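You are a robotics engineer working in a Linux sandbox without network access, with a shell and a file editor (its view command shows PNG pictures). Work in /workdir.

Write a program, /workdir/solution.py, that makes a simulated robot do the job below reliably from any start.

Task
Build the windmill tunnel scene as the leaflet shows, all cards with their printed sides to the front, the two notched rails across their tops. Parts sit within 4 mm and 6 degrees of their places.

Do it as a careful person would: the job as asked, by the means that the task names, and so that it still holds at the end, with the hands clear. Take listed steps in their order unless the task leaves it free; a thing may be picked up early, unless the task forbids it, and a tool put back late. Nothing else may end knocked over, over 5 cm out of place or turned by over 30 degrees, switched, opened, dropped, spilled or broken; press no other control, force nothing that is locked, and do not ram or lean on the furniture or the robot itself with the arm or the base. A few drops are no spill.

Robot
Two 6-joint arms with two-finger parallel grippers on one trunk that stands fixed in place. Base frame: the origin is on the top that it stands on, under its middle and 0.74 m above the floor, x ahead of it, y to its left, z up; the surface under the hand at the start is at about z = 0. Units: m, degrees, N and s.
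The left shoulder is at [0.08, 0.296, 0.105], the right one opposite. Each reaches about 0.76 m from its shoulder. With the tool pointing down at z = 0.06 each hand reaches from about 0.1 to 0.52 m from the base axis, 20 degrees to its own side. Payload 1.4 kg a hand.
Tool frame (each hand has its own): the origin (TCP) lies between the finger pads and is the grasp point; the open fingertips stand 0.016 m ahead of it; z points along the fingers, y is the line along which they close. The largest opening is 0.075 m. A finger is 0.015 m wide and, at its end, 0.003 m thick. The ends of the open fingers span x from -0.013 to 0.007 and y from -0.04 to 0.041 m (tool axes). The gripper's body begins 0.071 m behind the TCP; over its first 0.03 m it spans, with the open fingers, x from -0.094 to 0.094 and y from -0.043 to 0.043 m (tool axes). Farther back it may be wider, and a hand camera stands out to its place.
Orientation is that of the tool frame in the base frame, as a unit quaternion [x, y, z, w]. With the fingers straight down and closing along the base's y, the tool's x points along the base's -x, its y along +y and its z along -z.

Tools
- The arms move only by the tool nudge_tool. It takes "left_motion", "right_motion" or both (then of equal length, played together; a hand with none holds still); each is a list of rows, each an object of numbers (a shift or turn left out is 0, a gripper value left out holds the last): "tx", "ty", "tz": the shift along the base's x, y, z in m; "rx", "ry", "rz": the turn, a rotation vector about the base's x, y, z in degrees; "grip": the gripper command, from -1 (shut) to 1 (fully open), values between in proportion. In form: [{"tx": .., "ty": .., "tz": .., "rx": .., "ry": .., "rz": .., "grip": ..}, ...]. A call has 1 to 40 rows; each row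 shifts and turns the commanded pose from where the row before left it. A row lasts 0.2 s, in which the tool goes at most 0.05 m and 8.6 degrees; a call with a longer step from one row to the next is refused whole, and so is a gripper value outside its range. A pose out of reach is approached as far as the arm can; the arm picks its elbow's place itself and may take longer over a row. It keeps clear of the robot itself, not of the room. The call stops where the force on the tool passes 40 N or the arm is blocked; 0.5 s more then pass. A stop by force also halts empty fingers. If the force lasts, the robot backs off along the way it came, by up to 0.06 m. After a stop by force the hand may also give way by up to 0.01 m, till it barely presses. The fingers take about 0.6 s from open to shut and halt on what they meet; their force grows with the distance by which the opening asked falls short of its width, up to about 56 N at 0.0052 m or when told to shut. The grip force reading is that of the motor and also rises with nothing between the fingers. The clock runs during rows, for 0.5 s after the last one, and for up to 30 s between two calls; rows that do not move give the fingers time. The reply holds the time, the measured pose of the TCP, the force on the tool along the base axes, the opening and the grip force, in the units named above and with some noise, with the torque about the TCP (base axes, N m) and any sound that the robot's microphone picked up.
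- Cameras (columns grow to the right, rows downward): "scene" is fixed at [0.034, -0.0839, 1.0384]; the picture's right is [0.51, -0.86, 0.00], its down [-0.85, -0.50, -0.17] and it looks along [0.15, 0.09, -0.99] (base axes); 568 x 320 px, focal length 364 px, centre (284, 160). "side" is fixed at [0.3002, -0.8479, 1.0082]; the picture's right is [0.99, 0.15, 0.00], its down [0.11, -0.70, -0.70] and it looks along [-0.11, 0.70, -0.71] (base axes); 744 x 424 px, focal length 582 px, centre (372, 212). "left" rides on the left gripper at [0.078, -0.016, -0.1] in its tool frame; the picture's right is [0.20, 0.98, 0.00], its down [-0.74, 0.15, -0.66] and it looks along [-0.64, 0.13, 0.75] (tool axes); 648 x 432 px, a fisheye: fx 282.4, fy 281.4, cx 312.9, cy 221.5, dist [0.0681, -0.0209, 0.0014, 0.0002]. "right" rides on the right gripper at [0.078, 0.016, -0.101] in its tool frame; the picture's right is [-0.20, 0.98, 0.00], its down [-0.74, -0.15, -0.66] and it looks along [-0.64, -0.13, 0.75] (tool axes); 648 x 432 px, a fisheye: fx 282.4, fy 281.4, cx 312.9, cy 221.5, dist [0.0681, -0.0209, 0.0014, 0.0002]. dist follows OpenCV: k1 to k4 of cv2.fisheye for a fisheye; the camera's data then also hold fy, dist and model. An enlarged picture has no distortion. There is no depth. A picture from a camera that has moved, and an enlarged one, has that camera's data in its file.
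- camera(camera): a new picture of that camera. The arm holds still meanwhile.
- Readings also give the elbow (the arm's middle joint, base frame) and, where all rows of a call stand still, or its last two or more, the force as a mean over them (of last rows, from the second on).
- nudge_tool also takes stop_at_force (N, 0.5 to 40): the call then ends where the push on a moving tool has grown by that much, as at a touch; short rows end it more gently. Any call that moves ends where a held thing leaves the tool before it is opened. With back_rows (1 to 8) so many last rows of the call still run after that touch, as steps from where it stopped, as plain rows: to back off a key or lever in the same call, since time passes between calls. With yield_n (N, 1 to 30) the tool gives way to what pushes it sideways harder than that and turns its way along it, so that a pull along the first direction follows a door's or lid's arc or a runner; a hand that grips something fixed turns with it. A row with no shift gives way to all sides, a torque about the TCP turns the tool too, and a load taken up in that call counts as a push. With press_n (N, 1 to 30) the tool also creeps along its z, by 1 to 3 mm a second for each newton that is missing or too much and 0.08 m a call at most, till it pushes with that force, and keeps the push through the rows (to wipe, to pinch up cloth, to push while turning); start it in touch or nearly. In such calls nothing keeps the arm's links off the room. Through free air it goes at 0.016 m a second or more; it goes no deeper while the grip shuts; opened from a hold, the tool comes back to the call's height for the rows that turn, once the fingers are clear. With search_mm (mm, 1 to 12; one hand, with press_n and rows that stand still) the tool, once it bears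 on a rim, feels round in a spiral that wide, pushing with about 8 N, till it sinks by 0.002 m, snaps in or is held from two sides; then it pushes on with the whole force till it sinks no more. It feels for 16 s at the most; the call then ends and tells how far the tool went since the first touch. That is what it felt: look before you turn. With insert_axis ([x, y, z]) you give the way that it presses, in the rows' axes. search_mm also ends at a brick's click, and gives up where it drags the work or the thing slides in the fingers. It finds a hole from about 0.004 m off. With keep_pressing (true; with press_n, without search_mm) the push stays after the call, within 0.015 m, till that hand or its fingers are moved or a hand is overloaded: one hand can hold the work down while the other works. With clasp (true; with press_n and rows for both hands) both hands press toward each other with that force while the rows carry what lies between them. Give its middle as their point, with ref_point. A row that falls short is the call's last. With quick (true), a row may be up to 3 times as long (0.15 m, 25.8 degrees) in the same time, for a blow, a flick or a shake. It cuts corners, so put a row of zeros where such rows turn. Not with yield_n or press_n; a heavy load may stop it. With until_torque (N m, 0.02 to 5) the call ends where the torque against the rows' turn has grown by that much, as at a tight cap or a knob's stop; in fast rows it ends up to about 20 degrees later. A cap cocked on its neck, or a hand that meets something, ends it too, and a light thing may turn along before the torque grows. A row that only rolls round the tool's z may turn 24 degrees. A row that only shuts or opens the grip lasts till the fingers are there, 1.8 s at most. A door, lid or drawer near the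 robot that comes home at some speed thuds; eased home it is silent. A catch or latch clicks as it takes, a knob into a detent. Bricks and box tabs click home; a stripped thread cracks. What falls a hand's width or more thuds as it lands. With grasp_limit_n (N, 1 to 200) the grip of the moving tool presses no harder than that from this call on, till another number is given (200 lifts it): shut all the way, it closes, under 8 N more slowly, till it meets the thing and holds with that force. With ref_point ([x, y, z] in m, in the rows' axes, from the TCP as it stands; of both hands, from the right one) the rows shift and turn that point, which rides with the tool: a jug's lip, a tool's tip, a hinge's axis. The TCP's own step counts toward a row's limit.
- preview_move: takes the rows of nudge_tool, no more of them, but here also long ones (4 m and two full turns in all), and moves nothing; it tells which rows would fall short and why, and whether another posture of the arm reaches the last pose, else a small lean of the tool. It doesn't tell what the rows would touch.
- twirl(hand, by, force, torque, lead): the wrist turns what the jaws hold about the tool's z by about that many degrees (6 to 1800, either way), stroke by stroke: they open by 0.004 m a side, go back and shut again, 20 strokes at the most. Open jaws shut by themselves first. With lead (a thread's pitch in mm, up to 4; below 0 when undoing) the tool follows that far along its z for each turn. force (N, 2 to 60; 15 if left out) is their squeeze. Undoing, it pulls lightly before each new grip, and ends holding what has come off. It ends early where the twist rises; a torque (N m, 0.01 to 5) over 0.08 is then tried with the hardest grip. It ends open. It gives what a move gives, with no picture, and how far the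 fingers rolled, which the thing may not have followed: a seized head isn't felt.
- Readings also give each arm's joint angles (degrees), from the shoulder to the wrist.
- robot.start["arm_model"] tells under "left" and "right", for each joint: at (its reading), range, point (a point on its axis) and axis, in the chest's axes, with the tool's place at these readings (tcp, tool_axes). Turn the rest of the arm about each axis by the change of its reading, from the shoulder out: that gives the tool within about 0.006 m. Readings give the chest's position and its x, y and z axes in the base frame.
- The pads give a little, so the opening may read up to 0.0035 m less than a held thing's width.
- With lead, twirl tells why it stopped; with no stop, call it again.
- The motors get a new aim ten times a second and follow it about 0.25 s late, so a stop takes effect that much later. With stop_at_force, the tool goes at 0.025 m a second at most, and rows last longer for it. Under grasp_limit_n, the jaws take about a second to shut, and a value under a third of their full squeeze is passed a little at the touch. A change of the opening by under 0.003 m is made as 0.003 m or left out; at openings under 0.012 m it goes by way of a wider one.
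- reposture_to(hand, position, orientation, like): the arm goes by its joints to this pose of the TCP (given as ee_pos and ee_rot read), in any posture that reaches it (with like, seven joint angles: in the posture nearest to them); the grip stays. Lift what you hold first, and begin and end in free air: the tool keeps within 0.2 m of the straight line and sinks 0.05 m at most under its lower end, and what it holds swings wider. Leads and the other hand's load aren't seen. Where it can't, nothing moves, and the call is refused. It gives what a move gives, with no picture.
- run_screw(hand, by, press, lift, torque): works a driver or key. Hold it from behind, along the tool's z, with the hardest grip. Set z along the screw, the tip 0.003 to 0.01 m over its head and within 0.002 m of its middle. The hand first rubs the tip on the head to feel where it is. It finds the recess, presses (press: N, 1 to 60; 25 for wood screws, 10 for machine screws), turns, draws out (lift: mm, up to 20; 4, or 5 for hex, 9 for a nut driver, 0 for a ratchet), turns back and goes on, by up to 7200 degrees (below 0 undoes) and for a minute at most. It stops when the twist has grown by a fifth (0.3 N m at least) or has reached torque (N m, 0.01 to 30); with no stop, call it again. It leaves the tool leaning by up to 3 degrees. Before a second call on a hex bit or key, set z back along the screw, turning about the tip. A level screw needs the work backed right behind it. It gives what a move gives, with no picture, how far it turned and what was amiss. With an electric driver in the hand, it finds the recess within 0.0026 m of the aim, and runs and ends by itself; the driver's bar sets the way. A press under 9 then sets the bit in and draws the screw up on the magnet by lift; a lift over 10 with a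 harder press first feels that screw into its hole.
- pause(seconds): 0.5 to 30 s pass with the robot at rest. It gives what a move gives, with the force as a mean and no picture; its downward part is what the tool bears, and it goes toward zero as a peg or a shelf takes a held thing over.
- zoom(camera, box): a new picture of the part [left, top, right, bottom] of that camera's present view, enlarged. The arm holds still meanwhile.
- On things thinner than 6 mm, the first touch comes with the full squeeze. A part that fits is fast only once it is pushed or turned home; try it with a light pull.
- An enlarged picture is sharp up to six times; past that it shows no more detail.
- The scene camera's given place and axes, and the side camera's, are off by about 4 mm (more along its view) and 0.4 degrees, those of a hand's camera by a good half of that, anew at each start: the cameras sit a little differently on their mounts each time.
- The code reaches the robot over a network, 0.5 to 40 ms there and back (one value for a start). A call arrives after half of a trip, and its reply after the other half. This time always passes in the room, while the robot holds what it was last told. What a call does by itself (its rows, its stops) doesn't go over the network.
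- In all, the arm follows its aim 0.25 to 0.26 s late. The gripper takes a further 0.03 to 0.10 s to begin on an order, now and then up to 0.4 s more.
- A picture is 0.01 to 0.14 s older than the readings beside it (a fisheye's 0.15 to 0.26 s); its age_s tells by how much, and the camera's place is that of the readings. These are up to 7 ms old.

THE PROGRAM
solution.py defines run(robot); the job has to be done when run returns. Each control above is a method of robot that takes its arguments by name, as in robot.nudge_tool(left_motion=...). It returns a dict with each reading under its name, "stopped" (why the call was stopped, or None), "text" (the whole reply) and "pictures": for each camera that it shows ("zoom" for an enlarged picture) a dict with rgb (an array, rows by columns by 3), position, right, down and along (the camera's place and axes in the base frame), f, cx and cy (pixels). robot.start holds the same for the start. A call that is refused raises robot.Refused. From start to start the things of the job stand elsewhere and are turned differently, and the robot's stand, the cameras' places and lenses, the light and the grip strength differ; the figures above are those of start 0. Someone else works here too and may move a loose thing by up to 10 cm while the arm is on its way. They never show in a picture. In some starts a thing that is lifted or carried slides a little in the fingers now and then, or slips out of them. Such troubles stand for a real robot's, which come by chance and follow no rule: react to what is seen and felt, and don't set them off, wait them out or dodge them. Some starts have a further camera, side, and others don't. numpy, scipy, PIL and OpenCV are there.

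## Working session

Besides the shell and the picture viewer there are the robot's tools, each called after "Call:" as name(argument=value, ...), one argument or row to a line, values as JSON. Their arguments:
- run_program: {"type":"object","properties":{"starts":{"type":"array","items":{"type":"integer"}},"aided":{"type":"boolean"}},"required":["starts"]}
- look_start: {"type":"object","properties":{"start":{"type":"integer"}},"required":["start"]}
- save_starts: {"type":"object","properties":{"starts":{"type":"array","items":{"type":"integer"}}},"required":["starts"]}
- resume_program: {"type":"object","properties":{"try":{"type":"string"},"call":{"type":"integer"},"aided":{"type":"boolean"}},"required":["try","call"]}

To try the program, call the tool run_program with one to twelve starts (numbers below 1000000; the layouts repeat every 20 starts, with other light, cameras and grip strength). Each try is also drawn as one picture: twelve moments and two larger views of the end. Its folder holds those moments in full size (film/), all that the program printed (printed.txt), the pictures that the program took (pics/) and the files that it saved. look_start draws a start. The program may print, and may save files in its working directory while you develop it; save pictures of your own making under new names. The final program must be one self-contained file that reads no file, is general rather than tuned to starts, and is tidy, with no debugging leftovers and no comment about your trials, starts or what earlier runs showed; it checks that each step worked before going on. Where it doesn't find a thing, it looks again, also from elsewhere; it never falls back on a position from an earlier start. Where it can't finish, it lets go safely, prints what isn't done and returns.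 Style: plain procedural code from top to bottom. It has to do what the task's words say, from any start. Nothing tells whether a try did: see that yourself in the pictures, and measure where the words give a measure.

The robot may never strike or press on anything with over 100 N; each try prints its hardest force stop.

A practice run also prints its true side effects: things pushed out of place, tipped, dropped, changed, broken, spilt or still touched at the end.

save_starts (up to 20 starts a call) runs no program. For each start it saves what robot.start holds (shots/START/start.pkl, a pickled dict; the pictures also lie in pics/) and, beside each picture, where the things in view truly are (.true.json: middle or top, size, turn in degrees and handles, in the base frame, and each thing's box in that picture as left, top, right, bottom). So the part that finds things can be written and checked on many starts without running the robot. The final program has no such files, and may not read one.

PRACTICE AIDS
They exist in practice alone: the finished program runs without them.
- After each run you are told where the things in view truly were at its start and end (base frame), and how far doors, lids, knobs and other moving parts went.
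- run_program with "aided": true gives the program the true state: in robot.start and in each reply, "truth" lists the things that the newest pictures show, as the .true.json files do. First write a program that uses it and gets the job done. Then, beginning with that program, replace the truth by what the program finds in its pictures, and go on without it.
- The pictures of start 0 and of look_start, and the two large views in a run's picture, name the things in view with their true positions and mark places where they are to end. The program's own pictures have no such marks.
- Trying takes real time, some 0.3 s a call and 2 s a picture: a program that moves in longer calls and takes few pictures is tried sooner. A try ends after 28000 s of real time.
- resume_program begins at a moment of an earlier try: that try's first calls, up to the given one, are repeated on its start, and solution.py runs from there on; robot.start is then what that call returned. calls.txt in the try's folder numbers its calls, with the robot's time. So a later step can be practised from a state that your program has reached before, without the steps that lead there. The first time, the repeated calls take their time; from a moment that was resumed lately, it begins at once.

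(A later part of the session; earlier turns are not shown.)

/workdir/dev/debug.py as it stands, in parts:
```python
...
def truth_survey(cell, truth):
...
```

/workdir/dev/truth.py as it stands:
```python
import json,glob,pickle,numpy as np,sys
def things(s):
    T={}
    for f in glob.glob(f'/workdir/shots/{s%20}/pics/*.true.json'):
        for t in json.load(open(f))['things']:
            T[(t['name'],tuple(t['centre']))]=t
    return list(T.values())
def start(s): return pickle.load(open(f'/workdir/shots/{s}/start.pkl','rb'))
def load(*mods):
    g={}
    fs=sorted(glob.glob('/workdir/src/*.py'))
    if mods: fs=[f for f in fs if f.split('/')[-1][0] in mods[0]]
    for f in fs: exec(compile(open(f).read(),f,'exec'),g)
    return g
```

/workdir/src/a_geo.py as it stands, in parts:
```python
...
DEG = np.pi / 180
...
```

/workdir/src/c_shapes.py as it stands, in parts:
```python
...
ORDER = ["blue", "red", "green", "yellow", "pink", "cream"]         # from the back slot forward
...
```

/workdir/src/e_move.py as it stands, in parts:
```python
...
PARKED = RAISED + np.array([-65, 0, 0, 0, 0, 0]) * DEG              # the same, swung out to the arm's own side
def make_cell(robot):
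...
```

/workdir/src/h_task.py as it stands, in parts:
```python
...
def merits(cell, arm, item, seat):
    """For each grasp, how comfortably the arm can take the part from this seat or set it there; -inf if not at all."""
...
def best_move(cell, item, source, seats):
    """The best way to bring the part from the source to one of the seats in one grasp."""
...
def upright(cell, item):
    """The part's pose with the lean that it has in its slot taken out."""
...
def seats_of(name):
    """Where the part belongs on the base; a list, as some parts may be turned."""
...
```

```bash
cd /workdir && cat src/g_look.py src/h_task.py
```

```text
# ---------------------------------------------------------------- looking with a hand camera

def corners_of(item):
    return moved(item["T"], box_corners(item["shape"]["low"], item["shape"]["high"]))


def riders_of(cell, holder):
    return [t for t in cell["things"].values() if t["on"] == holder["name"]]


def move_with_riders(cell, holder, T):
    D = T @ inv(holder["T"])
    for item in [holder] + riders_of(cell, holder):
        item["T"] = D @ item["T"]


def screens(cell, arm, but):
    """The solids that may hide something from the arm's camera."""
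    tool, names = tool_of(arm), [t["name"] for t in but]
    return ([solid(tool, hull, 1.5 * MM) for hull in hand_hulls(arm["opening"])]
            + [solid_of(t, 1 * MM) for t in cell["things"].values() if t["name"] not in names])


def play_of(item, index):
    """How a part can move in its seat."""
    if item["kind"] in ("card", "title"):
        return freedom(item["T"], np.array([0.2, 0.6, 0.1]) * MM, np.array([0.05, 1.3, 0.1]) * DEG, [index])
    return freedom(item["T"], np.array([1.5, 1, 1]) * MM, 0.4 * DEG, [index])


def fit_group(cell, arm, view, holder):
    """Fits a thing and all that stands in it to the view. If they match, their poses are renewed."""
    D = level(holder["T"]) @ inv(holder["T"])
    group = [holder] + riders_of(cell, holder)
    items, doubt = [dict(t, T=D @ t["T"]) for t in group], holder["doubt"]
    solids = screens(cell, arm, group)

    def freedoms(doubt):
        spin = 0.0 if holder["kind"] == "light" else doubt / 0.12
        return [play_of(t, i) for i, t in enumerate(items) if i] + [
            freedom(items[0]["T"], (doubt, doubt, 2 * MM), (0.5 * DEG, 0.5 * DEG, spin), range(len(items)))]

    found = fit(view, items, freedoms(doubt), solids)
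    if len(items) > 1:
        items = [dict(t, T=found["moves"][-1] @ t["T"]) for t in items]
        for i in range(1, len(items)):
            others = [solid_of(dict(t, T=T)) for j, (t, T) in enumerate(zip(items, found["poses"])) if j != i]
            items[i]["T"] = fit(view, [items[i]], [play_of(items[i], 0)], solids + others, 3)["poses"][0]
        found = fit(view, items, freedoms(1 * MM), solids, 0)
    quality = found["match"] @ found["seen"] / (found["seen"].sum() + 2)
    if quality > 0.4:
        for item, T, match, seen in zip(group, found["poses"], found["match"], found["seen"]):
            item.update(T=T, match=match, seen=seen, doubt=2.5 * MM)
    debug_fit(view, found, holder["name"], quality)
    return quality > 0.4


def fit_held(cell, arm, view):
    """Measures how the held part sits in the fingers. Gives whether it is there.

    The camera sees a held card almost edge on, so its place as it was taken counts for much, unless it has slid."""
    item, tool = arm["held"], tool_of(arm)
    solids = screens(cell, arm, [item])

    def fitted(in_hand, slide, starts):
        free = freedom(tool @ shift(z=TIP / 2), (slide, 1.5 * MM, slide), (1 * DEG, slide / 0.13, 1 * DEG), [0])
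        found = fit(view, [dict(item, T=tool @ in_hand)], [free], solids, starts)
        return dict(found, in_hand=inv(tool) @ found["poses"][0], score=found["match"][0])

    found, slid = fitted(arm["as_taken"], 1 * MM, 3), fitted(arm["as_taken"], 6 * MM, 8)
    apart = miss_at(found["in_hand"], slid["in_hand"], box_corners(item["shape"]["low"], item["shape"]["high"]))
    note("  held %.2f wide %.2f apart %.1f" % (found["score"], slid["score"], apart / MM))
    if slid["score"] > found["score"] + 0.06 and apart > 2 * MM:
        found, arm["as_taken"] = slid, slid["in_hand"]
    debug_fit(view, found, "held " + item["name"], found["score"])
    if found["score"] < 0.4:
        return False
    item["T"], arm["in_hand"] = found["poses"][0], found["in_hand"]
    return True


# ---------------------------------------------------------------- calibration
# The joints' readings and the cameras' mounts are off by several degrees and millimetres. Pictures of the
# base from several postures of both arms tell by how much.

def solve_calibration(cell, guess):
    """Adjusts the base's pose, the joints' offsets and the camera mounts to the sights. Gives the worst misfit."""
    arms = list(cell["arms"].values())
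    spread = np.r_[6 * MM, 6 * MM, 2 * DEG, np.tile([1.2 * DEG] * 4 + [2.5 * DEG] * 2 + [2.5 * MM] * 3 + [0.3 * DEG] * 3, 2)]

    def misfits(z):
        x = z * spread
        base, rows = guess @ on_table(*x[:3]), []
        for arm, own in zip(arms, x[3:].reshape(2, 12)):
            if arm["sights"]:
                q, seen = map(np.array, zip(*arm["sights"]))
                D = inv(base) @ forward(arm, q + own[:6]) @ arm["mount"] @ screw(own[6:]) @ seen
                rows.append(np.c_[D[:, :3, 3] / (0.9 * MM), rotvec(D) / (0.25 * DEG)])
        return np.vstack(rows)

    z = least_squares(lambda z: np.r_[misfits(z).ravel(), z], np.zeros(len(spread)), loss="soft_l1", f_scale=2).x
    x = z * spread
    for arm, own in zip(arms, x[3:].reshape(2, 12)):
        arm.update(error=own[:6], eye=arm["mount"] @ screw(own[6:]))
    cell["things"]["base"]["T"] = guess @ on_table(*x[:3])
    return abs(misfits(z)).max()


def lookouts(cell, arm, target, count, distance=0.24, seed=0):
    """Safe postures that have the target in plain view and differ from each other as much as they can."""
    rng, n = np.random.default_rng(seed), 3000
    T = turn(Z, rng.uniform(0, 2 * np.pi, n)) @ turn(Y, np.pi + rng.uniform(-40, 25, n) * DEG) @ turn(X, rng.uniform(-30, 30, n) * DEG)
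    ahead = arm["eye"][:3, 3] + distance * rng.uniform(0.92, 1.15, (n, 1)) * unit(np.array([-0.33, 0, 1]))
    T[:, :3, 3] = target - np.einsum("nij,nj->ni", T[:, :3, :3], ahead)
    q = joints_for(arm, T)
    q = q[(slack(arm, q) > 4 * DEG) & (q[:, 2] > 45 * DEG)][:300]
    q = q[clearance(cell, arm, q, 0) > 0.03] if len(q) else q
    if not len(q):
        return []
    chosen = [q[abs(q[:, 5]).argmin()]]
    while len(chosen) < min(count, len(q)):
        apart = np.linalg.norm((q[:, None] - chosen) * (1, 1, 1, 1, 1, 0.6), axis=-1).min(axis=1)
        chosen.append(q[apart.argmax()])
    return chosen[:1] + sorted(chosen[1:], key=lambda q: q[5])


def calibrate(cell):
    base = cell["things"]["base"]
    guess = base["T"]
    for arm in cell["arms"].values():
        arm["sights"] = []
    for arm in cell["arms"].values():
        for q in lookouts(cell, arm, moved(base["T"], BASE_TOP * Z), 6):
            travel(cell, arm, q, 0)
            view = hand_picture(cell, arm, moved(base["T"], box_corners((-0.13, -0.1, 0.02), (0.13, 0.1, 0.02))))
            wide = 1 / (1 + len(arm["sights"]))
            free = [freedom(base["T"], np.array([6, 6, 0]) * MM * wide, (0, 0, 2 * DEG * wide), [0]),
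                    freedom(tool_of(arm), 7 * MM * wide, 2.6 * DEG * wide ** 0.7, [0])]
            found = fit(view, [base], free, screens(cell, arm, [base]), 8)
            debug_fit(view, found, "calibrate", found["match"][0])
            if found["match"][0] > 0.55:
                arm["sights"].append((arm["read"], inv(view["T"]) @ found["poses"][0]))
                misfit = solve_calibration(cell, guess)
        travel(cell, arm, PARKED)
        note(arm["side"], len(arm["sights"]), "misfit %.1f" % misfit, arm["error"] / DEG, (inv(arm["mount"]) @ arm["eye"])[:3, 3] / MM, base["T"][:2, 3] / MM)
    base["doubt"] = 2.5 * MM


# ---------------------------------------------------------------- grasps and seats

# For each kind: the opening to come with, and how far the part is lifted to be out of its seat.
OPENING = dict(card=15 * MM, title=13 * MM, rail=26 * MM, light=52 * MM)
LIFT = dict(card=20 * MM, title=20 * MM, rail=18 * MM, light=14 * MM)


def grasps_of(kind):
    """Tool poses in the part's frame, and what each costs."""
    if kind == "card":
        spots = [(shift(0, y * MM, CARD_H - 18 * MM) @ turn(X, tilt * DEG) @ turn(Z, side * np.pi / 2),
                  (y / 45) ** 2 + (tilt / 40) ** 2 + 0.5 * (max(0, side * tilt) / 20) ** 2)
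                 for y in range(-30, 31, 15) for tilt in range(-45, 46, 5) for side in (-1, 1)]
    elif kind == "title":
        spots = [(shift(0, y * MM, TITLE_H - 12 * MM) @ turn(X, tilt * DEG) @ turn(Z, side * np.pi / 2),
                  (y / 45) ** 2 + (tilt / 70) ** 2)
                 for y in (-26, -20, 0, 20, 26) for tilt in range(-64, 65, 4) for side in (-1, 1) if y * tilt <= 0]
    elif kind == "rail":
        spots = [(shift(x * MM, 0, RAIL_H - 8.5 * MM + 7 * MM * abs(np.sin(tilt * DEG))) @ turn(Y, tilt * DEG) @ turn(Z, side),
                  (x / 30) ** 2 + (tilt / 30) ** 2)
                 for x in (-22, 0, 22) for tilt in range(-40, 41, 5) for side in (0, np.pi)]
    else:
        spots = [(shift(z=BASE_TOP - RECESS_FLOOR + 1.5 * MM + 7 * MM * abs(np.sin(tilt * DEG))) @ turn(Z, yaw * DEG) @ turn(Y, tilt * DEG),
                  (tilt / 20) ** 2) for yaw in range(0, 360, 20) for tilt in range(-30, 31, 10)]
    return np.array([T @ turn(Y, np.pi) @ shift(z=-TIP) for T, _ in spots]), np.array([cost for _, cost in spots])


def merits(cell, arm, item, seat):
    """For each grasp, how comfortably the arm can take the part from this seat or set it there; -inf if not at all."""
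    grasps, kind = grasps_of(item["kind"])[0], item["kind"]
    low, high = [joints_for(arm, shift(z=z) @ seat @ grasps) for z in (0, LIFT[kind])]
    room = np.minimum(slack(arm, low), slack(arm, high))
    room = np.minimum(room, np.nan_to_num(np.minimum(low, high)[:, 2]) - 24 * DEG)
    merit, good = np.full(len(grasps), -np.inf), room > 1.5 * DEG
    if good.any():
        holders = [t["name"] for t in cell["things"].values() if t["kind"] in ("base", "rack")]
        skip = [item["name"]] + (ORDER if kind == "rail" and seat[2, 3] > 0.05 else []) + (holders if kind == "light" else [])
        gap = clearance(cell, arm, low[good], OPENING[kind], skip=skip, floor=-5 * MM)
        merit[good] = np.where(gap > 1 * MM, -5 * DEG / (room[good] + 1 * DEG) - 6 * MM / (abs(gap) + 1 * MM), -np.inf)
    return merit


def best_move(cell, item, source, seats):
    """The best way to bring the part from the source to one of the seats in one grasp."""
    grasps, cost = grasps_of(item["kind"])
    best = dict(merit=-np.inf)
    for arm in cell["arms"].values():
        taking = merits(cell, arm, item, source) - cost
        for seat in seats if np.isfinite(taking).any() else []:
            merit = taking + merits(cell, arm, item, cell["things"][seat[0]]["T"] @ seat[1])
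            if merit.max() > best["merit"]:
                best = dict(merit=merit.max(), arm=arm, grasp=grasps[merit.argmax()], seat=seat)
    return best


def upright(cell, item):
    """The part's pose with the lean that it has in its slot taken out."""
    if not item["on"]:
        return item["T"]
    holder = cell["things"][item["on"]]["T"]
    local = inv(holder) @ item["T"]
    return holder @ level(local, local[2, 3])


def foot_of(arm):
    """The two ends of the held part's underside, in the tool frame."""
    shape = arm["held"]["shape"]
    along = np.argmax(shape["high"][:2])
    return moved(arm["in_hand"], np.outer([-1, 1], np.eye(3)[along] * shape["high"][along]))


# ---------------------------------------------------------------- taking and setting a part

FINGERTIPS = np.array([[-8 * MM, 0, TIP], [8 * MM, 0, TIP]])


def hover(cell, arm, T, pivot, opening=None):
    q = leaning(arm, T, pivot)
    if q is None:
        raise Trouble("out of the %s arm's reach" % arm["side"])
    travel(cell, arm, q, opening)


def take(cell, arm, item, grasp):
    kind = item["kind"]
    holder = cell["things"][item["on"] or item["name"]]
    above = shift(z=item["shape"]["high"][2] - moved(grasp, TIP * Z)[2] + (34 if kind == "light" else 16) * MM)
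    T = above @ upright(cell, item) @ grasp
    hover(cell, arm, T, moved(T, TIP * Z), OPENING[kind])
    for _ in range(3):
        view = hand_picture(cell, arm, np.vstack([corners_of(holder), corners_of(item)]))
        if not fit_group(cell, arm, view, holder) or item["match"] < 0.35:
            raise Trouble("the %s isn't where it was" % item["name"])
        goal = upright(cell, item) @ grasp
        goal[:3, 3] = (item["T"] @ grasp)[:3, 3]
        if miss_at(tool_of(arm), above @ goal, FINGERTIPS) < 25 * MM:
            break
        hover(cell, arm, above @ goal, moved(above @ goal, TIP * Z))
    steer(cell, arm, shift(z=min(LIFT[kind], above[2, 3] - 10 * MM) + 2 * MM) @ goal, FINGERTIPS, 1.5 * MM, (0.5, 1, 0.3), 8 * MM)
    steer(cell, arm, goal, FINGERTIPS, 1 * MM, (0.7, 1, 0.7), 5 * MM)
    goal = upright(cell, item) @ grasp
    steer(cell, arm, goal, FINGERTIPS, 1 * MM, (0.6, 1, 0.6))
    set_grip(cell, arm, 0)
    note("took", item["name"], "opening %.1f" % (arm["opening"] / MM), "force", cell["reply"][arm["side"] + "_gripper_force"])
    in_hand = inv(tool_of(arm)) @ upright(cell, item)
    in_hand[1, 3] = (inv(grasp))[1, 3]
    arm.update(held=item, in_hand=in_hand, as_taken=in_hand)
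    item["on"] = None
    steer(cell, arm, shift(z=LIFT[kind]) @ tool_of(arm), foot_of(arm), 2 * MM, step=4 * MM, rounds=2)
    item["T"] = tool_of(arm) @ arm["in_hand"]
    if not fit_held(cell, arm, hand_picture(cell, arm, corners_of(item))):
        raise Trouble("the %s isn't in the hand" % item["name"])


def set_down(cell, arm, seat):
    item, holder = arm["held"], cell["things"][seat[0]]
    kind, foot = item["kind"], foot_of(arm)
    goal = lambda lift: holder["T"] @ shift(z=lift) @ seat[1] @ inv(arm["in_hand"])
    depth = dict(card=16 * MM, title=16 * MM, light=BASE_TOP - RECESS_FLOOR, rail=14.5 * MM)[kind]
    T = goal(depth + 13 * MM)
    hover(cell, arm, T, moved(T, foot.mean(axis=0)))
    for attempt in range(4):
        for look in range(4):
            item["T"] = tool_of(arm) @ arm["in_hand"]
            view = hand_picture(cell, arm, np.vstack([corners_of(holder), corners_of(item)]))
            if not fit_held(cell, arm, view):
                raise Trouble("the %s isn't in the hand" % item["name"])
            if not fit_group(cell, arm, view, holder):
                raise Trouble("the %s isn't where it was" % holder["name"])
            foot = foot_of(arm)
            off = moved(inv(holder["T"] @ seat[1]) @ tool_of(arm), foot)
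            note("  look", (off / MM).round(1).tolist())
            if look and miss_at(tool_of(arm), shift(z=off[:, 2].mean()) @ goal(0), foot) < 2 * MM:
                break
            steer(cell, arm, goal(depth + 4 * MM), foot, 0.8 * MM, (0.6, 1, 0.3))
        left = press_down(cell, arm, goal(-2 * MM), foot.mean(axis=0)) - 2 * MM
        note("  left %.1f" % (left / MM))
        if left < 3 * MM:
            break
        steer(cell, arm, goal(depth + 5 * MM), foot, 2 * MM, rounds=3)
    set_grip(cell, arm, OPENING[kind])
    arm["held"] = None
    item.update(T=holder["T"] @ seat[1], on=holder["name"])
    T = shift(z=item["shape"]["high"][2] - moved(inv(arm["in_hand"]), TIP * Z)[2] + 8 * MM) @ tool_of(arm)
    q = leaning(arm, T, moved(T, TIP * Z), 1 * DEG)
    steer(cell, arm, forward(arm, q + arm["error"]), FINGERTIPS, 3 * MM, step=5 * MM, rounds=2)
    fit_group(cell, arm, hand_picture(cell, arm, np.vstack([corners_of(holder), corners_of(item)])), holder)
    note("  set", item["name"], "match %.2f" % item["match"], (inv(holder["T"] @ seat[1]) @ item["T"])[:3, 3] / MM, rotvec(inv(holder["T"] @ seat[1]) @ item["T"]) / DEG)


def seats_of(name):
    """Where the part belongs on the base; a list, as some parts may be turned."""
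    if name == "light":
        return [("base", shift(RECESS_X, 0, RECESS_FLOOR) @ turn(Z, yaw * DEG)) for yaw in range(0, 360, 20)]
    if name.startswith("rail"):
        y = -RAIL_Y if name == "rail 1" else RAIL_Y
        return [("base", shift(-11 * MM, y, RAIL_SEAT) @ turn(Z, yaw)) for yaw in (0, np.pi)]
    return [("base", shift(SLOT_X[name], 0, BASE_FLOOR))]


def bring(cell, name):
    item = cell["things"][name]
    move = best_move(cell, item, upright(cell, item), seats_of(name))
    if not np.isfinite(move["merit"]):
        raise Trouble("no grasp for the %s" % name)
    arm = move["arm"]
    note("==", name, arm["side"], "merit %.1f" % move["merit"], move["grasp"][:3, 2], moved(move["grasp"], TIP * Z) / MM)
    other = cell["arms"][OTHER[arm["side"]]]
    if abs(other["read"] - PARKED).max() > 5 * DEG:
        travel(cell, other, PARKED)
    take(cell, arm, item, move["grasp"])
    set_down(cell, arm, move["seat"])
```

```bash
cd /workdir && cat dev/debug.py dev/aided.py dev/state.py dev/sub.py dev/logs.py; cat dev/lay.txt | head -50
```

```text
# DEBUG
import pickle, time
np.set_printoptions(precision=1, suppress=True, linewidth=200)
LOGN = [0]; TRACE = []; TR = []
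def log(cell, tag, reply, **more):
    LOGN[0] += 1
    arms = {s: {k: v for k, v in a.items() if k not in ("lens", "held")} | dict(held=a["held"] and a["held"]["name"]) for s, a in cell["arms"].items()}
    pic = dict(reply["pictures"]["zoom"]) if "zoom" in reply["pictures"] else dict(list(reply["pictures"].values())[0])
    del pic["rgb"]
    pickle.dump(dict(tag=tag, pic=pic, truth=reply.get("truth"), arms=arms, room=cell["room"], things={n: {k: v for k, v in t.items() if k != "shape"} for n, t in cell["things"].items()}, **more), open("log%03d.pkl" % LOGN[0], "wb"))
def note(*words):
    open("notes.txt", "a").write("[%d] " % LOGN[0] + " ".join(str(w) for w in words) + "\n")
def trace(*words):
    open("trace.txt", "a").write("[%d] " % LOGN[0] + " ".join(str(w) for w in words) + " | " + " ".join("%.1f,%.1f,%.1f" % tuple(t / MM) for t in TRACE) + "\n")
    TRACE.clear()
def debug_fit(view, res, text, quality):
    im = view.setdefault("overlay", np.ascontiguousarray(view["rgb"][..., ::-1])); P = res["pieces"]
    if len(P["owner"]):
        a = project(view, placed(res["poses"], P["owner"], P["middle"] - 0.6 * P["half"])); b = project(view, placed(res["poses"], P["owner"], P["middle"] + 0.6 * P["half"]))
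        for u, v, m in zip(a, b, res["piece_match"]):
            cv2.line(im, tuple(np.int32(u * 16)), tuple(np.int32(v * 16)), (0, 255, 0) if m > 0.6 else (255, 200, 0) if m > 0.25 else (255, 0, 255), 1, cv2.LINE_AA, 4)
    view["line"] = view.get("line", 0) + 16
    t = "%d %s %.2f | " % (LOGN[0], text, quality) + " ".join("%.2f/%d" % m for m in zip(res["match"], res["seen"]))
    cv2.putText(im, t, (3, view["line"]), 0, .5, (0, 0, 0), 3); cv2.putText(im, t, (3, view["line"]), 0, .5, (255, 255, 255), 1)
    cv2.imwrite("fit%03d.jpg" % LOGN[0], im)
def truth_pose(t):
    yaw = (t["yaw"] + 90) * DEG
    return on_table(*t["centre"][:2], yaw) @ shift(z=t["foot_top_z"][0])
def truth_survey(cell, truth):
    T = {}; rails = 0
    for t in truth:
        c = t["name"].split()[0]; P = truth_pose(t)
        if t["name"] == "slotted base": T["base"] = thing("base", "base", base_shape(), P)
        if c in ORDER and "card" in t["name"]: T[c] = thing(c, "card", card_shape(c), P @ shift(-t["tilt"] * MM) @ turn(Y, t["tilt"] * DEG), "rack 1" if c in ("yellow", "blue", "cream") else "rack 2")
        if "title card" in t["name"]: T["title"] = thing("title", "title", title_shape(), P, "rack 2")
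        if c == "battery": T["light"] = thing("light", "light", light_shape(), P)
        if c == "notched":
            rails += 1; T["rail %d" % rails] = thing("rail %d" % rails, "rail", rail_shape(), P)
    T["rack 1"] = thing("rack 1", "rack", rack_shape(3), level(T["blue"]["T"]))
    T["rack 2"] = thing("rack 2", "rack", rack_shape(4), level(T["red"]["T"]) @ shift(18 * MM))
    cell["things"] = T
    far = max(corners_of(t)[:, 0].max() for t in T.values())
    cell["room"].append((shift(far + 0.005) @ turn(Y, 30 * DEG), np.array([0, -1, 0]), np.array([0.2, 1, 0.35])))

def run(robot):
    cell = make_cell(robot)
    cell["views"] = {c: make_view(p) for c, p in robot.start["pictures"].items() if c in ("scene", "side")}
    for arm in cell["arms"].values():
        T = tool_of(arm)
        up = [leaning(arm, shift(z=s) @ T, moved(T, TIP * Z) + s * Z) for s in (0.02, 0.04, 0.06)]
        play(cell, arm, up + [np.r_[up[-1][0], RAISED[1:]], PARKED])
    r = robot.camera(camera="scene"); log(cell, "whole", r)
    truth_survey(cell, r["truth"])
    calibrate(cell)
    for name in STEPS:
        try:
            bring(cell, name)
        except Trouble as t:
            note("TROUBLE", t); print(name, t); break
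    for arm in cell["arms"].values():
        if not arm["held"]: travel(cell, arm, PARKED)
    r = robot.camera(camera="scene"); log(cell, "whole", r)
STEPS = ["light"] + ORDER + ["rail 1", "rail 2", "title"]
from truth import *
from logs import logs
g=load();exec(open('/workdir/dev/debug.py').read(),g);globals().update(g)
g['note']=lambda *w:print(*w)
from mont import mont
def shape_of(t):
    k=t['kind']
    return base_shape() if k=='base' else card_shape(t['name']) if k=='card' else title_shape() if k=='title' else rail_shape() if k=='rail' else light_shape() if k=='light' else rack_shape(3 if t['name']=='rack 1' else 4)
def cell_of(e):
    cell=dict(things={n:dict(t,shape=shape_of(t)) for n,t in e['things'].items()},arms={s:dict(a) for s,a in e['arms'].items()},room=e['room'])
    for a in cell['arms'].values(): a['held']=cell['things'][a['held']] if a['held'] else None
    return cell
def last(): return sorted(glob.glob('/workdir/runs/*'))[-1].split('/')[-1]
def sub(f,*pairs):
    f='/workdir/'+f;s=open(f).read()
    for a,b in pairs:
        assert a in s,(f,a);s=s.replace(a,b)
    open(f,'w').write(s)
import glob,pickle,cv2,numpy as np,re
def logs(run):
    d='/workdir/runs/'+run
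    L=sorted(glob.glob(d+'/log*.pkl'));P=sorted((f for f in glob.glob(d+'/pics/*.png') if not f.split('/')[-1].startswith('000')),key=lambda f:int(f.split('/')[-1].split('_')[0]))
    out=[]
    for l,p in zip(L,P):
        e=pickle.load(open(l,'rb'));e['pic']['rgb']=cv2.imread(p)[...,::-1].copy();e['file']=p;out.append(e)
    return out
== start 0 ['scene', 'right', 'left', 'side'] L [0.3873, 0.2213, 0.1279] R [0.3965, -0.2956, 0.1271] scene [ 0.034  -0.0839  1.0384] 363.5 (320, 568, 3) chest [-0.0, -0.0, 0.1051]
    battery tea light [0.077, 0.074, 0.018] [0.038, 0.038, 0.035] -74.0 0 
    blue sky card [0.358, 0.298, 0.063] [0.13, 0.003, 0.116] -67.0 2 
    card rack [0.36, 0.298, 0.01] [0.148, 0.1, 0.019] -67.0 0 
    cream arch card [0.392, 0.311, 0.063] [0.13, 0.003, 0.116] -67.0 2 
    green tree card [0.35, -0.116, 0.063] [0.13, 0.003, 0.116] -56.0 2 
    notched top rail [0.161, 0.311, 0.012] [0.012, 0.136, 0.024] 22.0 0 
    notched top rail [0.222, 0.279, 0.012] [0.012, 0.136, 0.024] 1.0 0 
    pink tulip card [0.32, -0.136, 0.063] [0.13, 0.003, 0.116] -56.0 2 
    red windmill card [0.291, -0.157, 0.063] [0.13, 0.003, 0.116] -56.0 2 
    slotted base [0.353, 0.106, 0.012] [0.152, 0.218, 0.024] -89.0 0 
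    spacing stick [0.31, -0.345, 0.007] [0.16, 0.021, 0.013] 0.0 0 
    spacing stick [0.31, -0.29, 0.007] [0.16, 0.021, 0.013] 0.0 0 
    white title card [0.26, -0.178, 0.023] [0.07, 0.002, 0.036] -56.0 0 
    yellow fence card [0.325, 0.284, 0.063] [0.13, 0.003, 0.116] -67.0 2 
== start 1 ['scene', 'right', 'left', 'side'] L [0.194, 0.5233, 0.1212] R [0.3977, -0.2964, 0.1247] scene [-0.0722 -0.0636  1.0655] 439.6 (320, 568, 3) chest [0.0001, -0.0001, 0.1049]
    battery tea light [0.086, 0.083, 0.018] [0.038, 0.038, 0.035] -95.0 0 
    blue sky card [0.381, 0.356, 0.063] [0.13, 0.003, 0.116] -107.0 2 
    cream arch card [0.416, 0.345, 0.063] [0.13, 0.003, 0.116] -107.0 2 
    green tree card [0.43, -0.095, 0.063] [0.13, 0.003, 0.116] -101.0 2 
    notched top rail [0.165, 0.32, 0.012] [0.012, 0.136, 0.024] -16.0 0 
    notched top rail [0.262, 0.303, 0.012] [0.012, 0.136, 0.024] 172.0 0 
    pink tulip card [0.395, -0.088, 0.063] [0.13, 0.003, 0.116] -101.0 2 
    red windmill card [0.359, -0.081, 0.063] [0.13, 0.003, 0.116] -101.0 2 
    slotted base [0.325, 0.128, 0.012] [0.152, 0.218, 0.024] -94.0 0 
    spacing stick [0.31, -0.295, 0.007] [0.16, 0.021, 0.013] 0.0 0 
    spacing stick [0.31, -0.24, 0.007] [0.16, 0.021, 0.013] 0.0 0 
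    white title card [0.322, -0.074, 0.023] [0.07, 0.002, 0.036] -101.0 0 
    yellow fence card [0.347, 0.366, 0.063] [0.13, 0.003, 0.116] -107.0 2 
== start 2 ['scene', 'right', 'left', 'side'] L [0.3955, 0.2958, 0.1231] R [0.3992, -0.2966, 0.1272] scene [ 0.2933 -0.0125  1.015 ] 361.0 (320, 568, 3) chest [-0.0001, -0.0001, 0.1053]
    battery tea light [0.176, -0.065, 0.018] [0.038, 0.038, 0.035] -136.0 0 
    blue sky card [0.386, 0.275, 0.063] [0.13, 0.003, 0.116] -87.0 2 
    card rack [0.388, 0.275, 0.01] [0.148, 0.1, 0.019] -87.0 0 
    cream arch card [0.422, 0.277, 0.063] [0.13, 0.003, 0.116] -87.0 2 
    green tree card [0.398, -0.14, 0.063] [0.13, 0.003, 0.116] -103.0 2 
    notched top rail [0.194, 0.3, 0.012] [0.012, 0.136, 0.024] 32.0 0 
    notched top rail [0.288, 0.28, 0.012] [0.012, 0.136, 0.024] 178.0 0 
    pink tulip card [0.363, -0.132, 0.063] [0.13, 0.003, 0.116] -103.0 2 
    red windmill card [0.328, -0.124, 0.063] [0.13, 0.003, 0.116] -103.0 2 
    slotted base [0.382, 0.072, 0.012] [0.152, 0.218, 0.024] -89.0 0 
    spacing stick [0.36, -0.345, 0.007] [0.16, 0.021, 0.013] 0.0 0 
    spacing stick [0.36, -0.29, 0.007] [0.16, 0.021, 0.013] 0.0 0 
    white title card [0.291, -0.116, 0.023] [0.07, 0.002, 0.036] -103.0 0 
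    yellow fence card [0.35, 0.273, 0.063] [0.13, 0.003, 0.116] -87.0 2 
== start 3 ['scene', 'right', 'left', 'side'] L [0.3964, 0.2964, 0.1355] R [0.3969, -0.2964, 0.1211] scene [-0.1648 -0.0298  1.3284] 439.6 (320, 568, 3) chest [-0.0001, 0.0, 0.1049]
    battery tea light [0.204, -0.025, 0.018] [0.038, 0.038, 0.035] -104.0 0 
    blue sky card [0.414, 0.283, 0.063] [0.13, 0.003, 0.116] -96.0 2 
    card rack [0.416, 0.283, 0.01] [0.148, 0.1, 0.019] -96.0 0 
    cream arch card [0.45, 0.279, 0.063] [0.13, 0.003, 0.116] -96.0 2 
    green tree card [0.446, -0.127, 0.063] [0.13, 0.003, 0.116] -100.0 2 
```

View /workdir/start0/pics/000_scene.png

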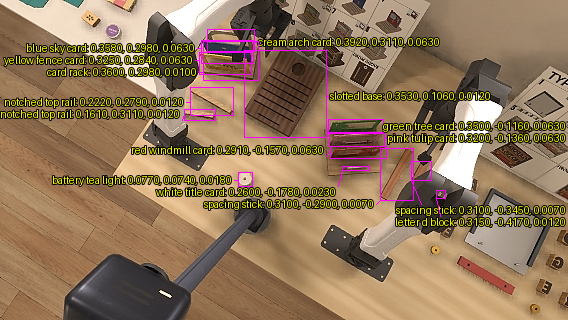

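View /workdir/start0/pics/000_side.png

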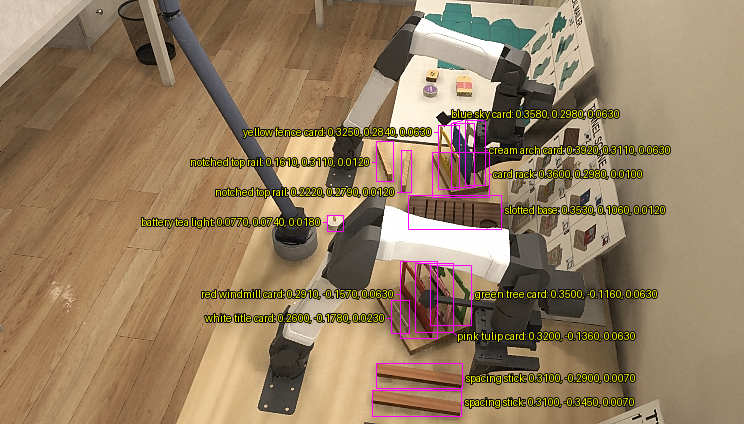

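```bash
cd /workdir && ls runs runs/011_start0 | head -150; cat dev/truth.py dev/mont.py; cat runs/011_start0/notes.txt
```

```text
runs:
002_start1
003_start1
004_start1
005_start2
006_start2
007_start2
008_start0
008_start17
009_start0
009_start5
009_start8
010_start0
011_start0

runs/011_start0:
calls.txt
film
film.png
fit002.jpg
fit003.jpg
fit004.jpg
fit005.jpg
fit006.jpg
fit007.jpg
fit008.jpg
fit009.jpg
fit010.jpg
fit011.jpg
fit012.jpg
fit013.jpg
fit014.jpg
fit015.jpg
fit016.jpg
fit017.jpg
fit018.jpg
fit019.jpg
fit020.jpg
fit021.jpg
fit022.jpg
fit023.jpg
fit024.jpg
fit025.jpg
fit026.jpg
fit027.jpg
fit028.jpg
fit029.jpg
fit030.jpg
fit031.jpg
fit032.jpg
fit033.jpg
fit034.jpg
fit035.jpg
fit036.jpg
fit037.jpg
fit038.jpg
fit039.jpg
fit040.jpg
fit041.jpg
fit042.jpg
fit043.jpg
fit044.jpg
fit045.jpg
fit046.jpg
fit047.jpg
fit048.jpg
fit049.jpg
fit050.jpg
fit051.jpg
fit052.jpg
fit053.jpg
fit054.jpg
fit055.jpg
fit056.jpg
fit057.jpg
fit058.jpg
fit059.jpg
fit060.jpg
log001.pkl
log002.pkl
log003.pkl
log004.pkl
log005.pkl
log006.pkl
log007.pkl
log008.pkl
log009.pkl
log010.pkl
log011.pkl
log012.pkl
log013.pkl
log014.pkl
log015.pkl
log016.pkl
log017.pkl
log018.pkl
log019.pkl
log020.pkl
log021.pkl
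log022.pkl
log023.pkl
log024.pkl
log025.pkl
log026.pkl
log027.pkl
log028.pkl
log029.pkl
log030.pkl
log031.pkl
log032.pkl
log033.pkl
log034.pkl
log035.pkl
log036.pkl
log037.pkl
log038.pkl
log039.pkl
log040.pkl
log041.pkl
log042.pkl
log043.pkl
log044.pkl
log045.pkl
log046.pkl
log047.pkl
log048.pkl
log049.pkl
log050.pkl
log051.pkl
log052.pkl
log053.pkl
log054.pkl
log055.pkl
log056.pkl
log057.pkl
log058.pkl
log059.pkl
log060.pkl
log061.pkl
notes.txt
pics
printed.txt
solution.py
trace.txt
import json,glob,pickle,numpy as np,sys
def things(s):
    T={}
    for f in glob.glob(f'/workdir/shots/{s%20}/pics/*.true.json'):
        for t in json.load(open(f))['things']:
            T[(t['name'],tuple(t['centre']))]=t
    return list(T.values())
def start(s): return pickle.load(open(f'/workdir/shots/{s}/start.pkl','rb'))
def load(*mods):
    g={}
    fs=sorted(glob.glob('/workdir/src/*.py'))
    if mods: fs=[f for f in fs if f.split('/')[-1][0] in mods[0]]
    for f in fs: exec(compile(open(f).read(),f,'exec'),g)
    return g
import sys,cv2,numpy as np
def mont(files,out='/workdir/dev/m.png',cols=2,scale=1.0):
    I=[cv2.imread(f) if isinstance(f,str) else f for f in files]
    H=max(i.shape[0] for i in I);W=max(i.shape[1] for i in I)
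    I=[cv2.copyMakeBorder(i,0,H-i.shape[0],0,W-i.shape[1],0) for i in I]
    while len(I)%cols: I.append(I[0]*0)
    M=np.vstack([np.hstack(I[i:i+cols]) for i in range(0,len(I),cols)])
    if scale!=1: M=cv2.resize(M,None,fx=scale,fy=scale,interpolation=cv2.INTER_AREA)
    cv2.imwrite(out,M)
if __name__=='__main__':
    mont(sys.argv[3:],cols=int(sys.argv[1]),scale=float(sys.argv[2]))
[7] left 6 misfit 2.6 [-0.2 -0.2  0.3 -0.2 -0.6 -0.9] [0.9 0.8 1.2] [353.4 105.7]
[13] right 6 misfit 2.4 [ 0.5  0.4 -0.3 -0.3  2.2 -2.6] [ 0.7 -0.9 -4. ] [355.4 105. ]
[13] == light left merit -1.6 [-0.1  0.1 -1. ] [ 0.   0.  11.7]
[14] took light opening 35.7 force 55.9
[16]   look [[-15.9, -1.9, 28.5], [22.1, -1.8, 28.5]]
[17]   look [[-19.4, -0.0, 11.7], [18.6, 0.1, 11.6]]
[17]   left 0.5
[18]   set light match 0.86 [-0.1 -0.6  1.5] [-0.   0.1 -0. ]
[18] == blue left merit -1.5 [ 0.  -0.2 -1. ] [ 0.  0. 98.]
[19] took blue opening 1.5 force 55.7
[21]   look [[2.6, -61.5, 39.1], [2.0, 68.5, 37.2]]
[22]   look [[-0.4, -64.0, 19.4], [-0.3, 66.0, 20.1]]
[22]   left 0.3
[23]   set blue match 0.88 [ 0.  -0.2  0. ] [ 0.   0.3 -0.1]
[23] == red left merit -2.7 [ 0.  -0.4 -0.9] [ 0.  0. 98.]
[24] took red opening 1.8 force 56.0
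[26]   look [[-2.6, -63.4, 34.0], [-2.3, 66.6, 35.6]]
[27]   look [[-0.1, -68.1, 23.2], [0.3, 61.9, 20.6]]
[28]   look [[1.0, -62.4, 20.4], [1.0, 67.6, 20.6]]
[29]   look [[1.0, -62.4, 20.5], [-0.1, 67.6, 21.0]]
[29]   left 18.0
[30]   look [[-0.3, -66.2, 20.1], [0.0, 63.8, 19.4]]
[31]   look [[-0.4, -64.4, 19.4], [-0.3, 65.6, 20.1]]
[31]   left 18.1
[32]   look [[-0.1, -65.2, 20.0], [-0.5, 64.8, 19.5]]
[33]   look [[-0.1, -67.2, 20.8], [-0.1, 62.7, 18.8]]
[34]   look [[0.1, -67.2, 20.5], [1.0, 62.8, 20.2]]
[35]   look [[0.3, -68.0, 20.8], [0.9, 62.0, 19.6]]
[35]   left 19.3
[36]   look [[0.5, -66.0, 20.1], [0.7, 64.0, 19.7]]
[37]   look [[0.6, -66.0, 20.0], [0.7, 64.0, 19.8]]
[37]   left 18.5
[38]   set red match 0.56 [-0.1  0.8 -0. ] [-0.  -1.2  0.1]
[38] == green left merit -3.0 [ 0.  -0.3 -0.9] [ 0. 15. 98.]
[39] took green opening 1.8 force 55.8
[41]   look [[-1.8, -65.2, 29.3], [-1.6, 64.8, 29.8]]
[42]   look [[1.0, -64.9, 20.4], [1.0, 65.1, 20.7]]
[42]   left -0.5
[43]   set green match 0.83 [ 0.3  0.7 -0. ] [ 0.   0.5 -0. ]
[43] == yellow left merit -1.6 [ 0.  -0.1 -1. ] [ 0.  0. 98.]
[44] took yellow opening 1.8 force 56.4
[46]   look [[-3.7, -63.7, 31.4], [-3.5, 66.3, 30.2]]
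[47]   look [[0.4, -64.9, 19.8], [-0.2, 65.1, 19.6]]
[47]   left 3.7
[48]   look [[-0.4, -65.5, 19.0], [0.2, 64.5, 18.8]]
[49]   look [[-0.4, -65.5, 19.3], [0.2, 64.5, 19.1]]
[49]   left 2.6
[50]   set yellow match 0.85 [ 0.   0.4 -0. ] [ 0.   0.5 -0.1]
[50] == pink left merit -2.4 [ 0.  -0.3 -0.9] [ 0. 15. 98.]
[51] took pink opening 1.8 force 55.8
[53]   look [[-3.1, -64.1, 27.6], [-2.6, 65.9, 28.6]]
[54]   look [[0.7, -65.5, 20.5], [0.7, 64.5, 20.2]]
[54]   left 0.2
[55]   set pink match 0.83 [ 0.2  0.7 -0. ] [-0.  -0.8 -0. ]
[55] == cream left merit -1.7 [ 0.  -0.1 -1. ] [ 0.  0. 98.]
[56] took cream opening 1.8 force 56.0
[58]   look [[-3.0, -62.3, 28.4], [-2.9, 67.7, 28.0]]
[59]   look [[0.4, -65.4, 20.5], [0.2, 64.6, 20.4]]
[59]   left 2.0
[60]   set cream match 0.85 [-0.1  0.8 -0. ] [-0.   0.1  0. ]
[60] TROUBLE no grasp for the rail 1
```

```bash
cd /workdir/dev && cat t8.py t11.py; python3 - <<'E'
from state import *
import time
s=start(0)
class R: start=s
cell=make_cell(R)
a=cell['arms']['left']
print(a['limits']/DEG); print(a['point']); print(a['axis']); print(a['tool'])
E
grep -E "==|notched|slotted|battery" lay.txt | cut -c1-75 | paste - - - - - | sed 's/  */ /g; s/\[0.012, 0.136, 0.024\]//g; s/notched top//g; s/\[0.152, 0.218, 0.024\]//; s/\[0.038, 0.038, 0.035\]//;s/battery tea//' | sed -E "s/\['scene.*L \[[^b]*light/ light/" | cut -c1-200
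```

```text
from state import *
L=logs(last());cell=cell_of(L[-1]);it=cell['things']['rail 1']
G,c=grasps_of('rail');G=G.reshape(3,17,2,4,4)
arm=cell['arms']['left']
for seat in (upright(cell,it),cell['things']['base']['T']@seats_of('rail 1')[0][1]):
    print(seat[:3,3]*1000,yaw_of(seat)/DEG)
    m=merits(cell,arm,it,seat).reshape(3,17,2)
    for k in(0,1):
        print('\n'.join(' '.join('%4.1f'%max(x,-9.9) if np.isfinite(x) else '   .' for x in r) for r in m[:,:,k]))
        for t in range(0,17,4):
            q=joints_for(arm,shift(z=.02)@seat@G[1,t,k]);print(k,t*5-40,q/DEG,clearance(cell,arm,joints_for(arm,seat@G[1,t,k]),.026,skip=['rail 1']+ORDER)*1000)
from state import *
g['debug_fit']=lambda *a:None
L=logs('011_start0')
def rect(v,T,face,yr,zr,s=6):
    y,z=np.meshgrid(np.arange(yr[0],yr[1],1/s),np.arange(zr[1],zr[0],-1/s))
    uv=project(v,moved(T,np.stack([0*y+face,y,z],-1).reshape(-1,3)*MM)).reshape(y.shape+(2,)).astype(np.float32)
    im=cv2.remap(np.ascontiguousarray(v['rgb'][...,::-1]),uv,None,cv2.INTER_CUBIC)
    for a in range(-70,71,5):
        for b in list(range(0,116,5))+[116]:
            cv2.circle(im,(int((a-yr[0])*s),int((zr[1]-b)*s)),1,(255,255,255),-1)
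    return im
out=[]
for n in (21,26,41,46,53,58):
    e=L[n-1];cell=cell_of(e);arm=cell['arms'][e['side']];v=make_view(e['pic']);v['T']=tool_of(arm)@arm['eye']
    fit_held(cell,arm,v)
    T=arm['held']['T'];f=np.sign(moved(inv(T),v['T'][:3,3])[0])*1.25
    out.append(rect(v,T,f,(-72,72),(-8,122),4.5))
mont(out,cols=3)
for T in (2.2,2.4,2.5,2.6,2.8,3):
    g['CARD_T']=T*MM;tot=[]
    for n in (19,23,24,39,43,44,51,55,56,60):
        e=L[n-1];cell=cell_of(e);arm=cell['arms'][e['side']];v=make_view(e['pic']);v['T']=tool_of(arm)@arm['eye']
        h=min(('base','rack 1','rack 2'),key=lambda h:np.linalg.norm(cell['things'][h]['T'][:2,3]-tool_of(arm)[:2,3]))
        fit_group(cell,arm,v,cell['things'][h]);tot+=[t['match'] for t in riders_of(cell,cell['things'][h]) if t['kind']=='card' and t['seen']>10]
    print(T,np.mean(tot))
[[-148.  173.]
 [ -88.  118.]
 [   2.  175.]
 [ -88.   88.]
 [   2.  178.]
 [-118.  118.]]
[[0.1 0.3 0.1]
 [0.1 0.3 0.1]
 [0.1 0.3 0.4]
 [0.3 0.3 0.4]
 [0.4 0.3 0.4]
 [0.3 0.3 0.4]]
[[ 0.  0. -1.]
 [ 0.  1.  0.]
 [ 0.  1. -0.]
 [ 0.  1. -0.]
 [ 1. -0.  0.]
 [-0.  0.  1.]]
[[-1.   0.   0.   0.3]
 [ 0.   1.  -0.   0.3]
 [-0.  -0.  -1.   0.2]
 [ 0.   0.   0.   1. ]]
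== start 0  light [0.077, 0.074, 0.018]  -74.0 0 	  rail [0.161, 0.311, 0.012]  22.0 0 	  rail [0.222, 0.279, 0.012]  1.0 0 	 slotted base [0.353, 0.106, 0.012]  -89.0 0 
== start 1  light [0.086, 0.083, 0.018]  -95.0 0 	  rail [0.165, 0.32, 0.012]  -16.0 0 	  rail [0.262, 0.303, 0.012]  172.0 0 	 slotted base [0.325, 0.128, 0.012]  -94.0 0 
== start 2  light [0.176, -0.065, 0.018]  -136.0 0	  rail [0.194, 0.3, 0.012]  32.0 0 	  rail [0.288, 0.28, 0.012]  178.0 0 	 slotted base [0.382, 0.072, 0.012]  -89.0 0 
== start 3  light [0.204, -0.025, 0.018]  -104.0 0	  rail [0.186, 0.285, 0.012]  -8.0 0 	  rail [0.274, 0.294, 0.012]  9.0 0 	 slotted base [0.221, 0.113, 0.012]  -87.0 0 
== start 4  light [0.133, 0.023, 0.018]  49.0 0 	  rail [0.145, 0.288, 0.012]  -17.0 0 	  rail [0.24, 0.323, 0.012]  35.0 0 	 slotted base [0.321, 0.136, 0.012]  -83.0 0 
== start 5  light [0.102, -0.01, 0.018]  -165.0 0 	  rail [0.185, 0.259, 0.012]  7.0 0 	  rail [0.236, 0.221, 0.012]  -5.0 0 	 slotted base [0.31, 0.044, 0.012]  -80.0 0 
== start 6  light [0.09, 0.066, 0.018]  -139.0 0 	  rail [0.169, 0.305, 0.012]  9.0 0 	  rail [0.228, 0.317, 0.012]  3.0 0 	 slotted base [0.281, 0.136, 0.012]  -90.0 0 
== start 7  light [0.154, 0.115, 0.018]  16.0 0 	  rail [0.195, 0.232, 0.012]  -13.0 0 	  rail [0.28, 0.223, 0.012]  16.0 0 	 slotted base [0.331, 0.051, 0.012]  83.0 0 
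== start 8  light [0.164, 0.092, 0.018]  151.0 0 	  rail [0.211, 0.276, 0.012]  7.0 0 	  rail [0.294, 0.319, 0.012]  13.0 0 	 slotted base [0.375, 0.133, 0.012]  -82.0 0 
== start 9  light [0.275, -0.078, 0.018]  -104.0 0	  rail [0.18, 0.263, 0.012]  -26.0 0 	  rail [0.263, 0.307, 0.012]  2.0 0 	 slotted base [0.346, 0.104, 0.012]  -85.0 0 
== start 10  light [0.143, 0.001, 0.018]  -44.0 0 	  rail [0.227, 0.219, 0.012]  -9.0 0 	  rail [0.333, 0.256, 0.012]  22.0 0 	 slotted base [0.389, 0.079, 0.012]  -87.0 0 
== start 11  light [0.166, -0.203, 0.018]  153.0 0 	  rail [0.114, 0.166, 0.012]  -1.0 0 	  rail [0.158, 0.219, 0.012]  -10.0 0 	 slotted base [0.339, 0.054, 0.012]  -93.0 0 
== start 12  light [0.139, 0.123, 0.018]  2.0 0 	  rail [0.129, 0.234, 0.012]  0.0 0 	  rail [0.191, 0.238, 0.012]  5.0 0 	 slotted base [0.335, 0.102, 0.012]  -83.0 0 
== start 13  light [0.146, 0.068, 0.018]  -102.0 0 	  rail [0.187, 0.29, 0.012]  -36.0 0 	  rail [0.295, 0.295, 0.012]  -5.0 0 	 slotted base [0.375, 0.1, 0.012]  -84.0 0 
== start 14  light [0.155, 0.098, 0.018]  -91.0 0 	  rail [0.219, 0.293, 0.012]  28.0 0 	  rail [0.31, 0.319, 0.012]  6.0 0 	 slotted base [0.4, 0.101, 0.012]  -85.0 0 
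== start 15  light [0.158, 0.074, 0.018]  135.0 0 	  rail [0.173, 0.278, 0.012]  2.0 0 	  rail [0.25, 0.299, 0.012]  -169.0 0 	 slotted base [0.362, 0.125, 0.012]  -86.0 0 
== start 16  light [0.201, -0.064, 0.018]  -128.0 0	  rail [0.174, 0.159, 0.012]  -9.0 0 	  rail [0.268, 0.306, 0.012]  130.0 0 	 slotted base [0.35, 0.089, 0.012]  -86.0 0 
== start 17  light [0.171, 0.101, 0.018]  24.0 0 	  rail [0.239, 0.213, 0.012]  -20.0 0 	  rail [0.352, 0.287, 0.012]  -18.0 0 	 slotted base [0.405, 0.097, 0.012]  94.0 0 
== start 18  light [0.186, -0.083, 0.018]  -97.0 0 	  rail [0.201, 0.279, 0.012]  2.0 0 	  rail [0.254, 0.297, 0.012]  5.0 0 	 slotted base [0.332, 0.091, 0.012]  -91.0 0 
== start 19  light [0.153, -0.022, 0.018]  -109.0 0	  rail [0.173, 0.25, 0.012]  -169.0 0 	  rail [0.249, 0.323, 0.012]  24.0 0 	 slotted base [0.338, 0.151, 0.012]  -96.0 0 
```

```bash
cd /workdir/dev && cat > lay20.py <<'E'
from state import *
import time
def world(s):
    class R: start=start(s)
    cell=make_cell(R)
    for a in cell['arms'].values():
        a['read']=PARKED.copy(); a['command']=PARKED.copy(); a['opening']=0
    truth_survey(cell,things(s))
    return cell
def seat_it(cell,name,seat):
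    cell['things'][name].update(T=cell['things'][seat[0]]['T']@seat[1],on=seat[0])
E
cat > t12.py <<'E'
from lay20 import *
np.set_printoptions(precision=3)
a=world(0)['arms']['left'];print(a['point'],a['tool'][:3,3])
t0=time.time()
for s in range(20):
    cell=world(s);row=[]
    for name in ["light"]+ORDER+["rail 1","rail 2","title"]:
        it=cell['things'][name]
        m=best_move(cell,it,upright(cell,it),seats_of(name))
        if np.isfinite(m['merit']): row.append('%s%5.1f'%(m['arm']['side'][0],m['merit']))
        else: row.append('-'+''.join('%2d'%min(99,np.isfinite(merits(cell,a,it,upright(cell,it))).sum()) for a in cell['arms'].values())+' ')
        seat_it(cell,name,seats_of(name)[0])
    print('%2d'%s,' | '.join(row))
print(time.time()-t0)
E
python3 t12.py
```

```text
[[0.06  0.3   0.064]
 [0.08  0.3   0.105]
 [0.08  0.3   0.369]
 [0.325 0.3   0.429]
 [0.364 0.3   0.355]
 [0.325 0.3   0.355]] [0.281 0.3   0.189]
 0 l -1.6 | l -1.5 | l -2.8 | l -2.7 | l -1.7 | l -2.4 | l -1.7 | r -3.3 | l -1.1 | -3899 
 1 l -1.3 | l -1.7 | r -2.9 | r -3.0 | l -2.0 | r -2.4 | l -1.8 | l -2.3 | l -1.1 | -1156 
 2 l -1.2 | l -1.9 | l -3.2 | r -3.1 | l -1.9 | r -2.3 | l -2.0 | l -1.6 | l -1.1 | - 361 
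 3 l -0.9 | l -1.6 | r -2.3 | r -2.5 | l -1.7 | r -2.0 | l -2.5 | l -1.3 | l -1.2 | -3582 
 4 l -0.9 | l -1.8 | l -2.4 | l -3.1 | l -1.8 | r -2.5 | l -2.1 | l -2.7 | l -1.0 | -1397 
 5 r -2.4 | l -1.6 | r -2.5 | r -2.4 | l -1.7 | r -1.9 | l -1.9 | l -1.3 | l -1.1 | - 896 
 6 l -1.2 | l -1.4 | l -2.2 | r -2.6 | l -1.7 | r -2.2 | l -1.7 | l -2.6 | l -1.1 | -1748 
 7 l -0.9 | l -1.6 | -1864  | - 073  | l -2.2 | - 969  | l -2.6 | l -1.1 | l -1.3 | - 263 
 8 l -1.0 | l -2.0 | l -2.6 | l -3.6 | l -1.8 | l -2.8 | l -2.2 | l -1.2 | l -1.1 | -3676 
 9 l -1.1 | l -1.9 | r -3.3 | r -3.1 | l -1.8 | r -2.4 | l -2.2 | l -1.4 | l -1.1 | -1982 
10 l -1.2 | l -2.4 | l -2.9 | l -3.4 | l -2.1 | l -2.7 | -11 0  | l -1.4 | l -1.1 | -4099 
11 r -1.4 | l -2.1 | r -2.6 | r -2.5 | l -1.9 | r -2.0 | l -1.9 | l -2.9 | l -1.3 | -3299 
12 l -1.0 | l -1.8 | l -2.5 | r -3.0 | l -1.8 | r -2.3 | l -2.1 | l -2.5 | l -1.1 | - 563 
13 l -1.0 | l -2.7 | r -3.9 | r -3.5 | l -2.0 | r -2.6 | - 0 0  | l -1.7 | l -1.1 | -1156 
14 l -1.1 | l -2.0 | l -3.4 | l -4.0 | l -2.0 | l -3.5 | l -2.5 | l -1.3 | l -1.1 | -3199 
15 l -1.1 | l -2.2 | l -2.8 | r -3.5 | l -1.9 | r -2.6 | l -3.2 | l -1.8 | l -1.1 | -2445 
16 l -1.0 | l -2.0 | r -3.0 | r -3.0 | l -1.8 | r -2.3 | l -2.2 | l -1.3 | l -1.1 | -2254 
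17 l -0.9 | l -2.5 | -2699  | -24 4  | l -2.5 | -2593  | l -5.4 | l -1.2 | l -1.8 | -4099 
18 l -1.1 | l -1.9 | r -2.9 | r -3.1 | l -1.8 | r -2.4 | l -2.0 | l -1.2 | l -1.1 | -2499 
19 l -1.0 | l -1.6 | l -2.7 | l -3.1 | l -1.7 | l -2.5 | l -1.8 | l -1.3 | l -1.0 | -1350 
29.101817846298218
```

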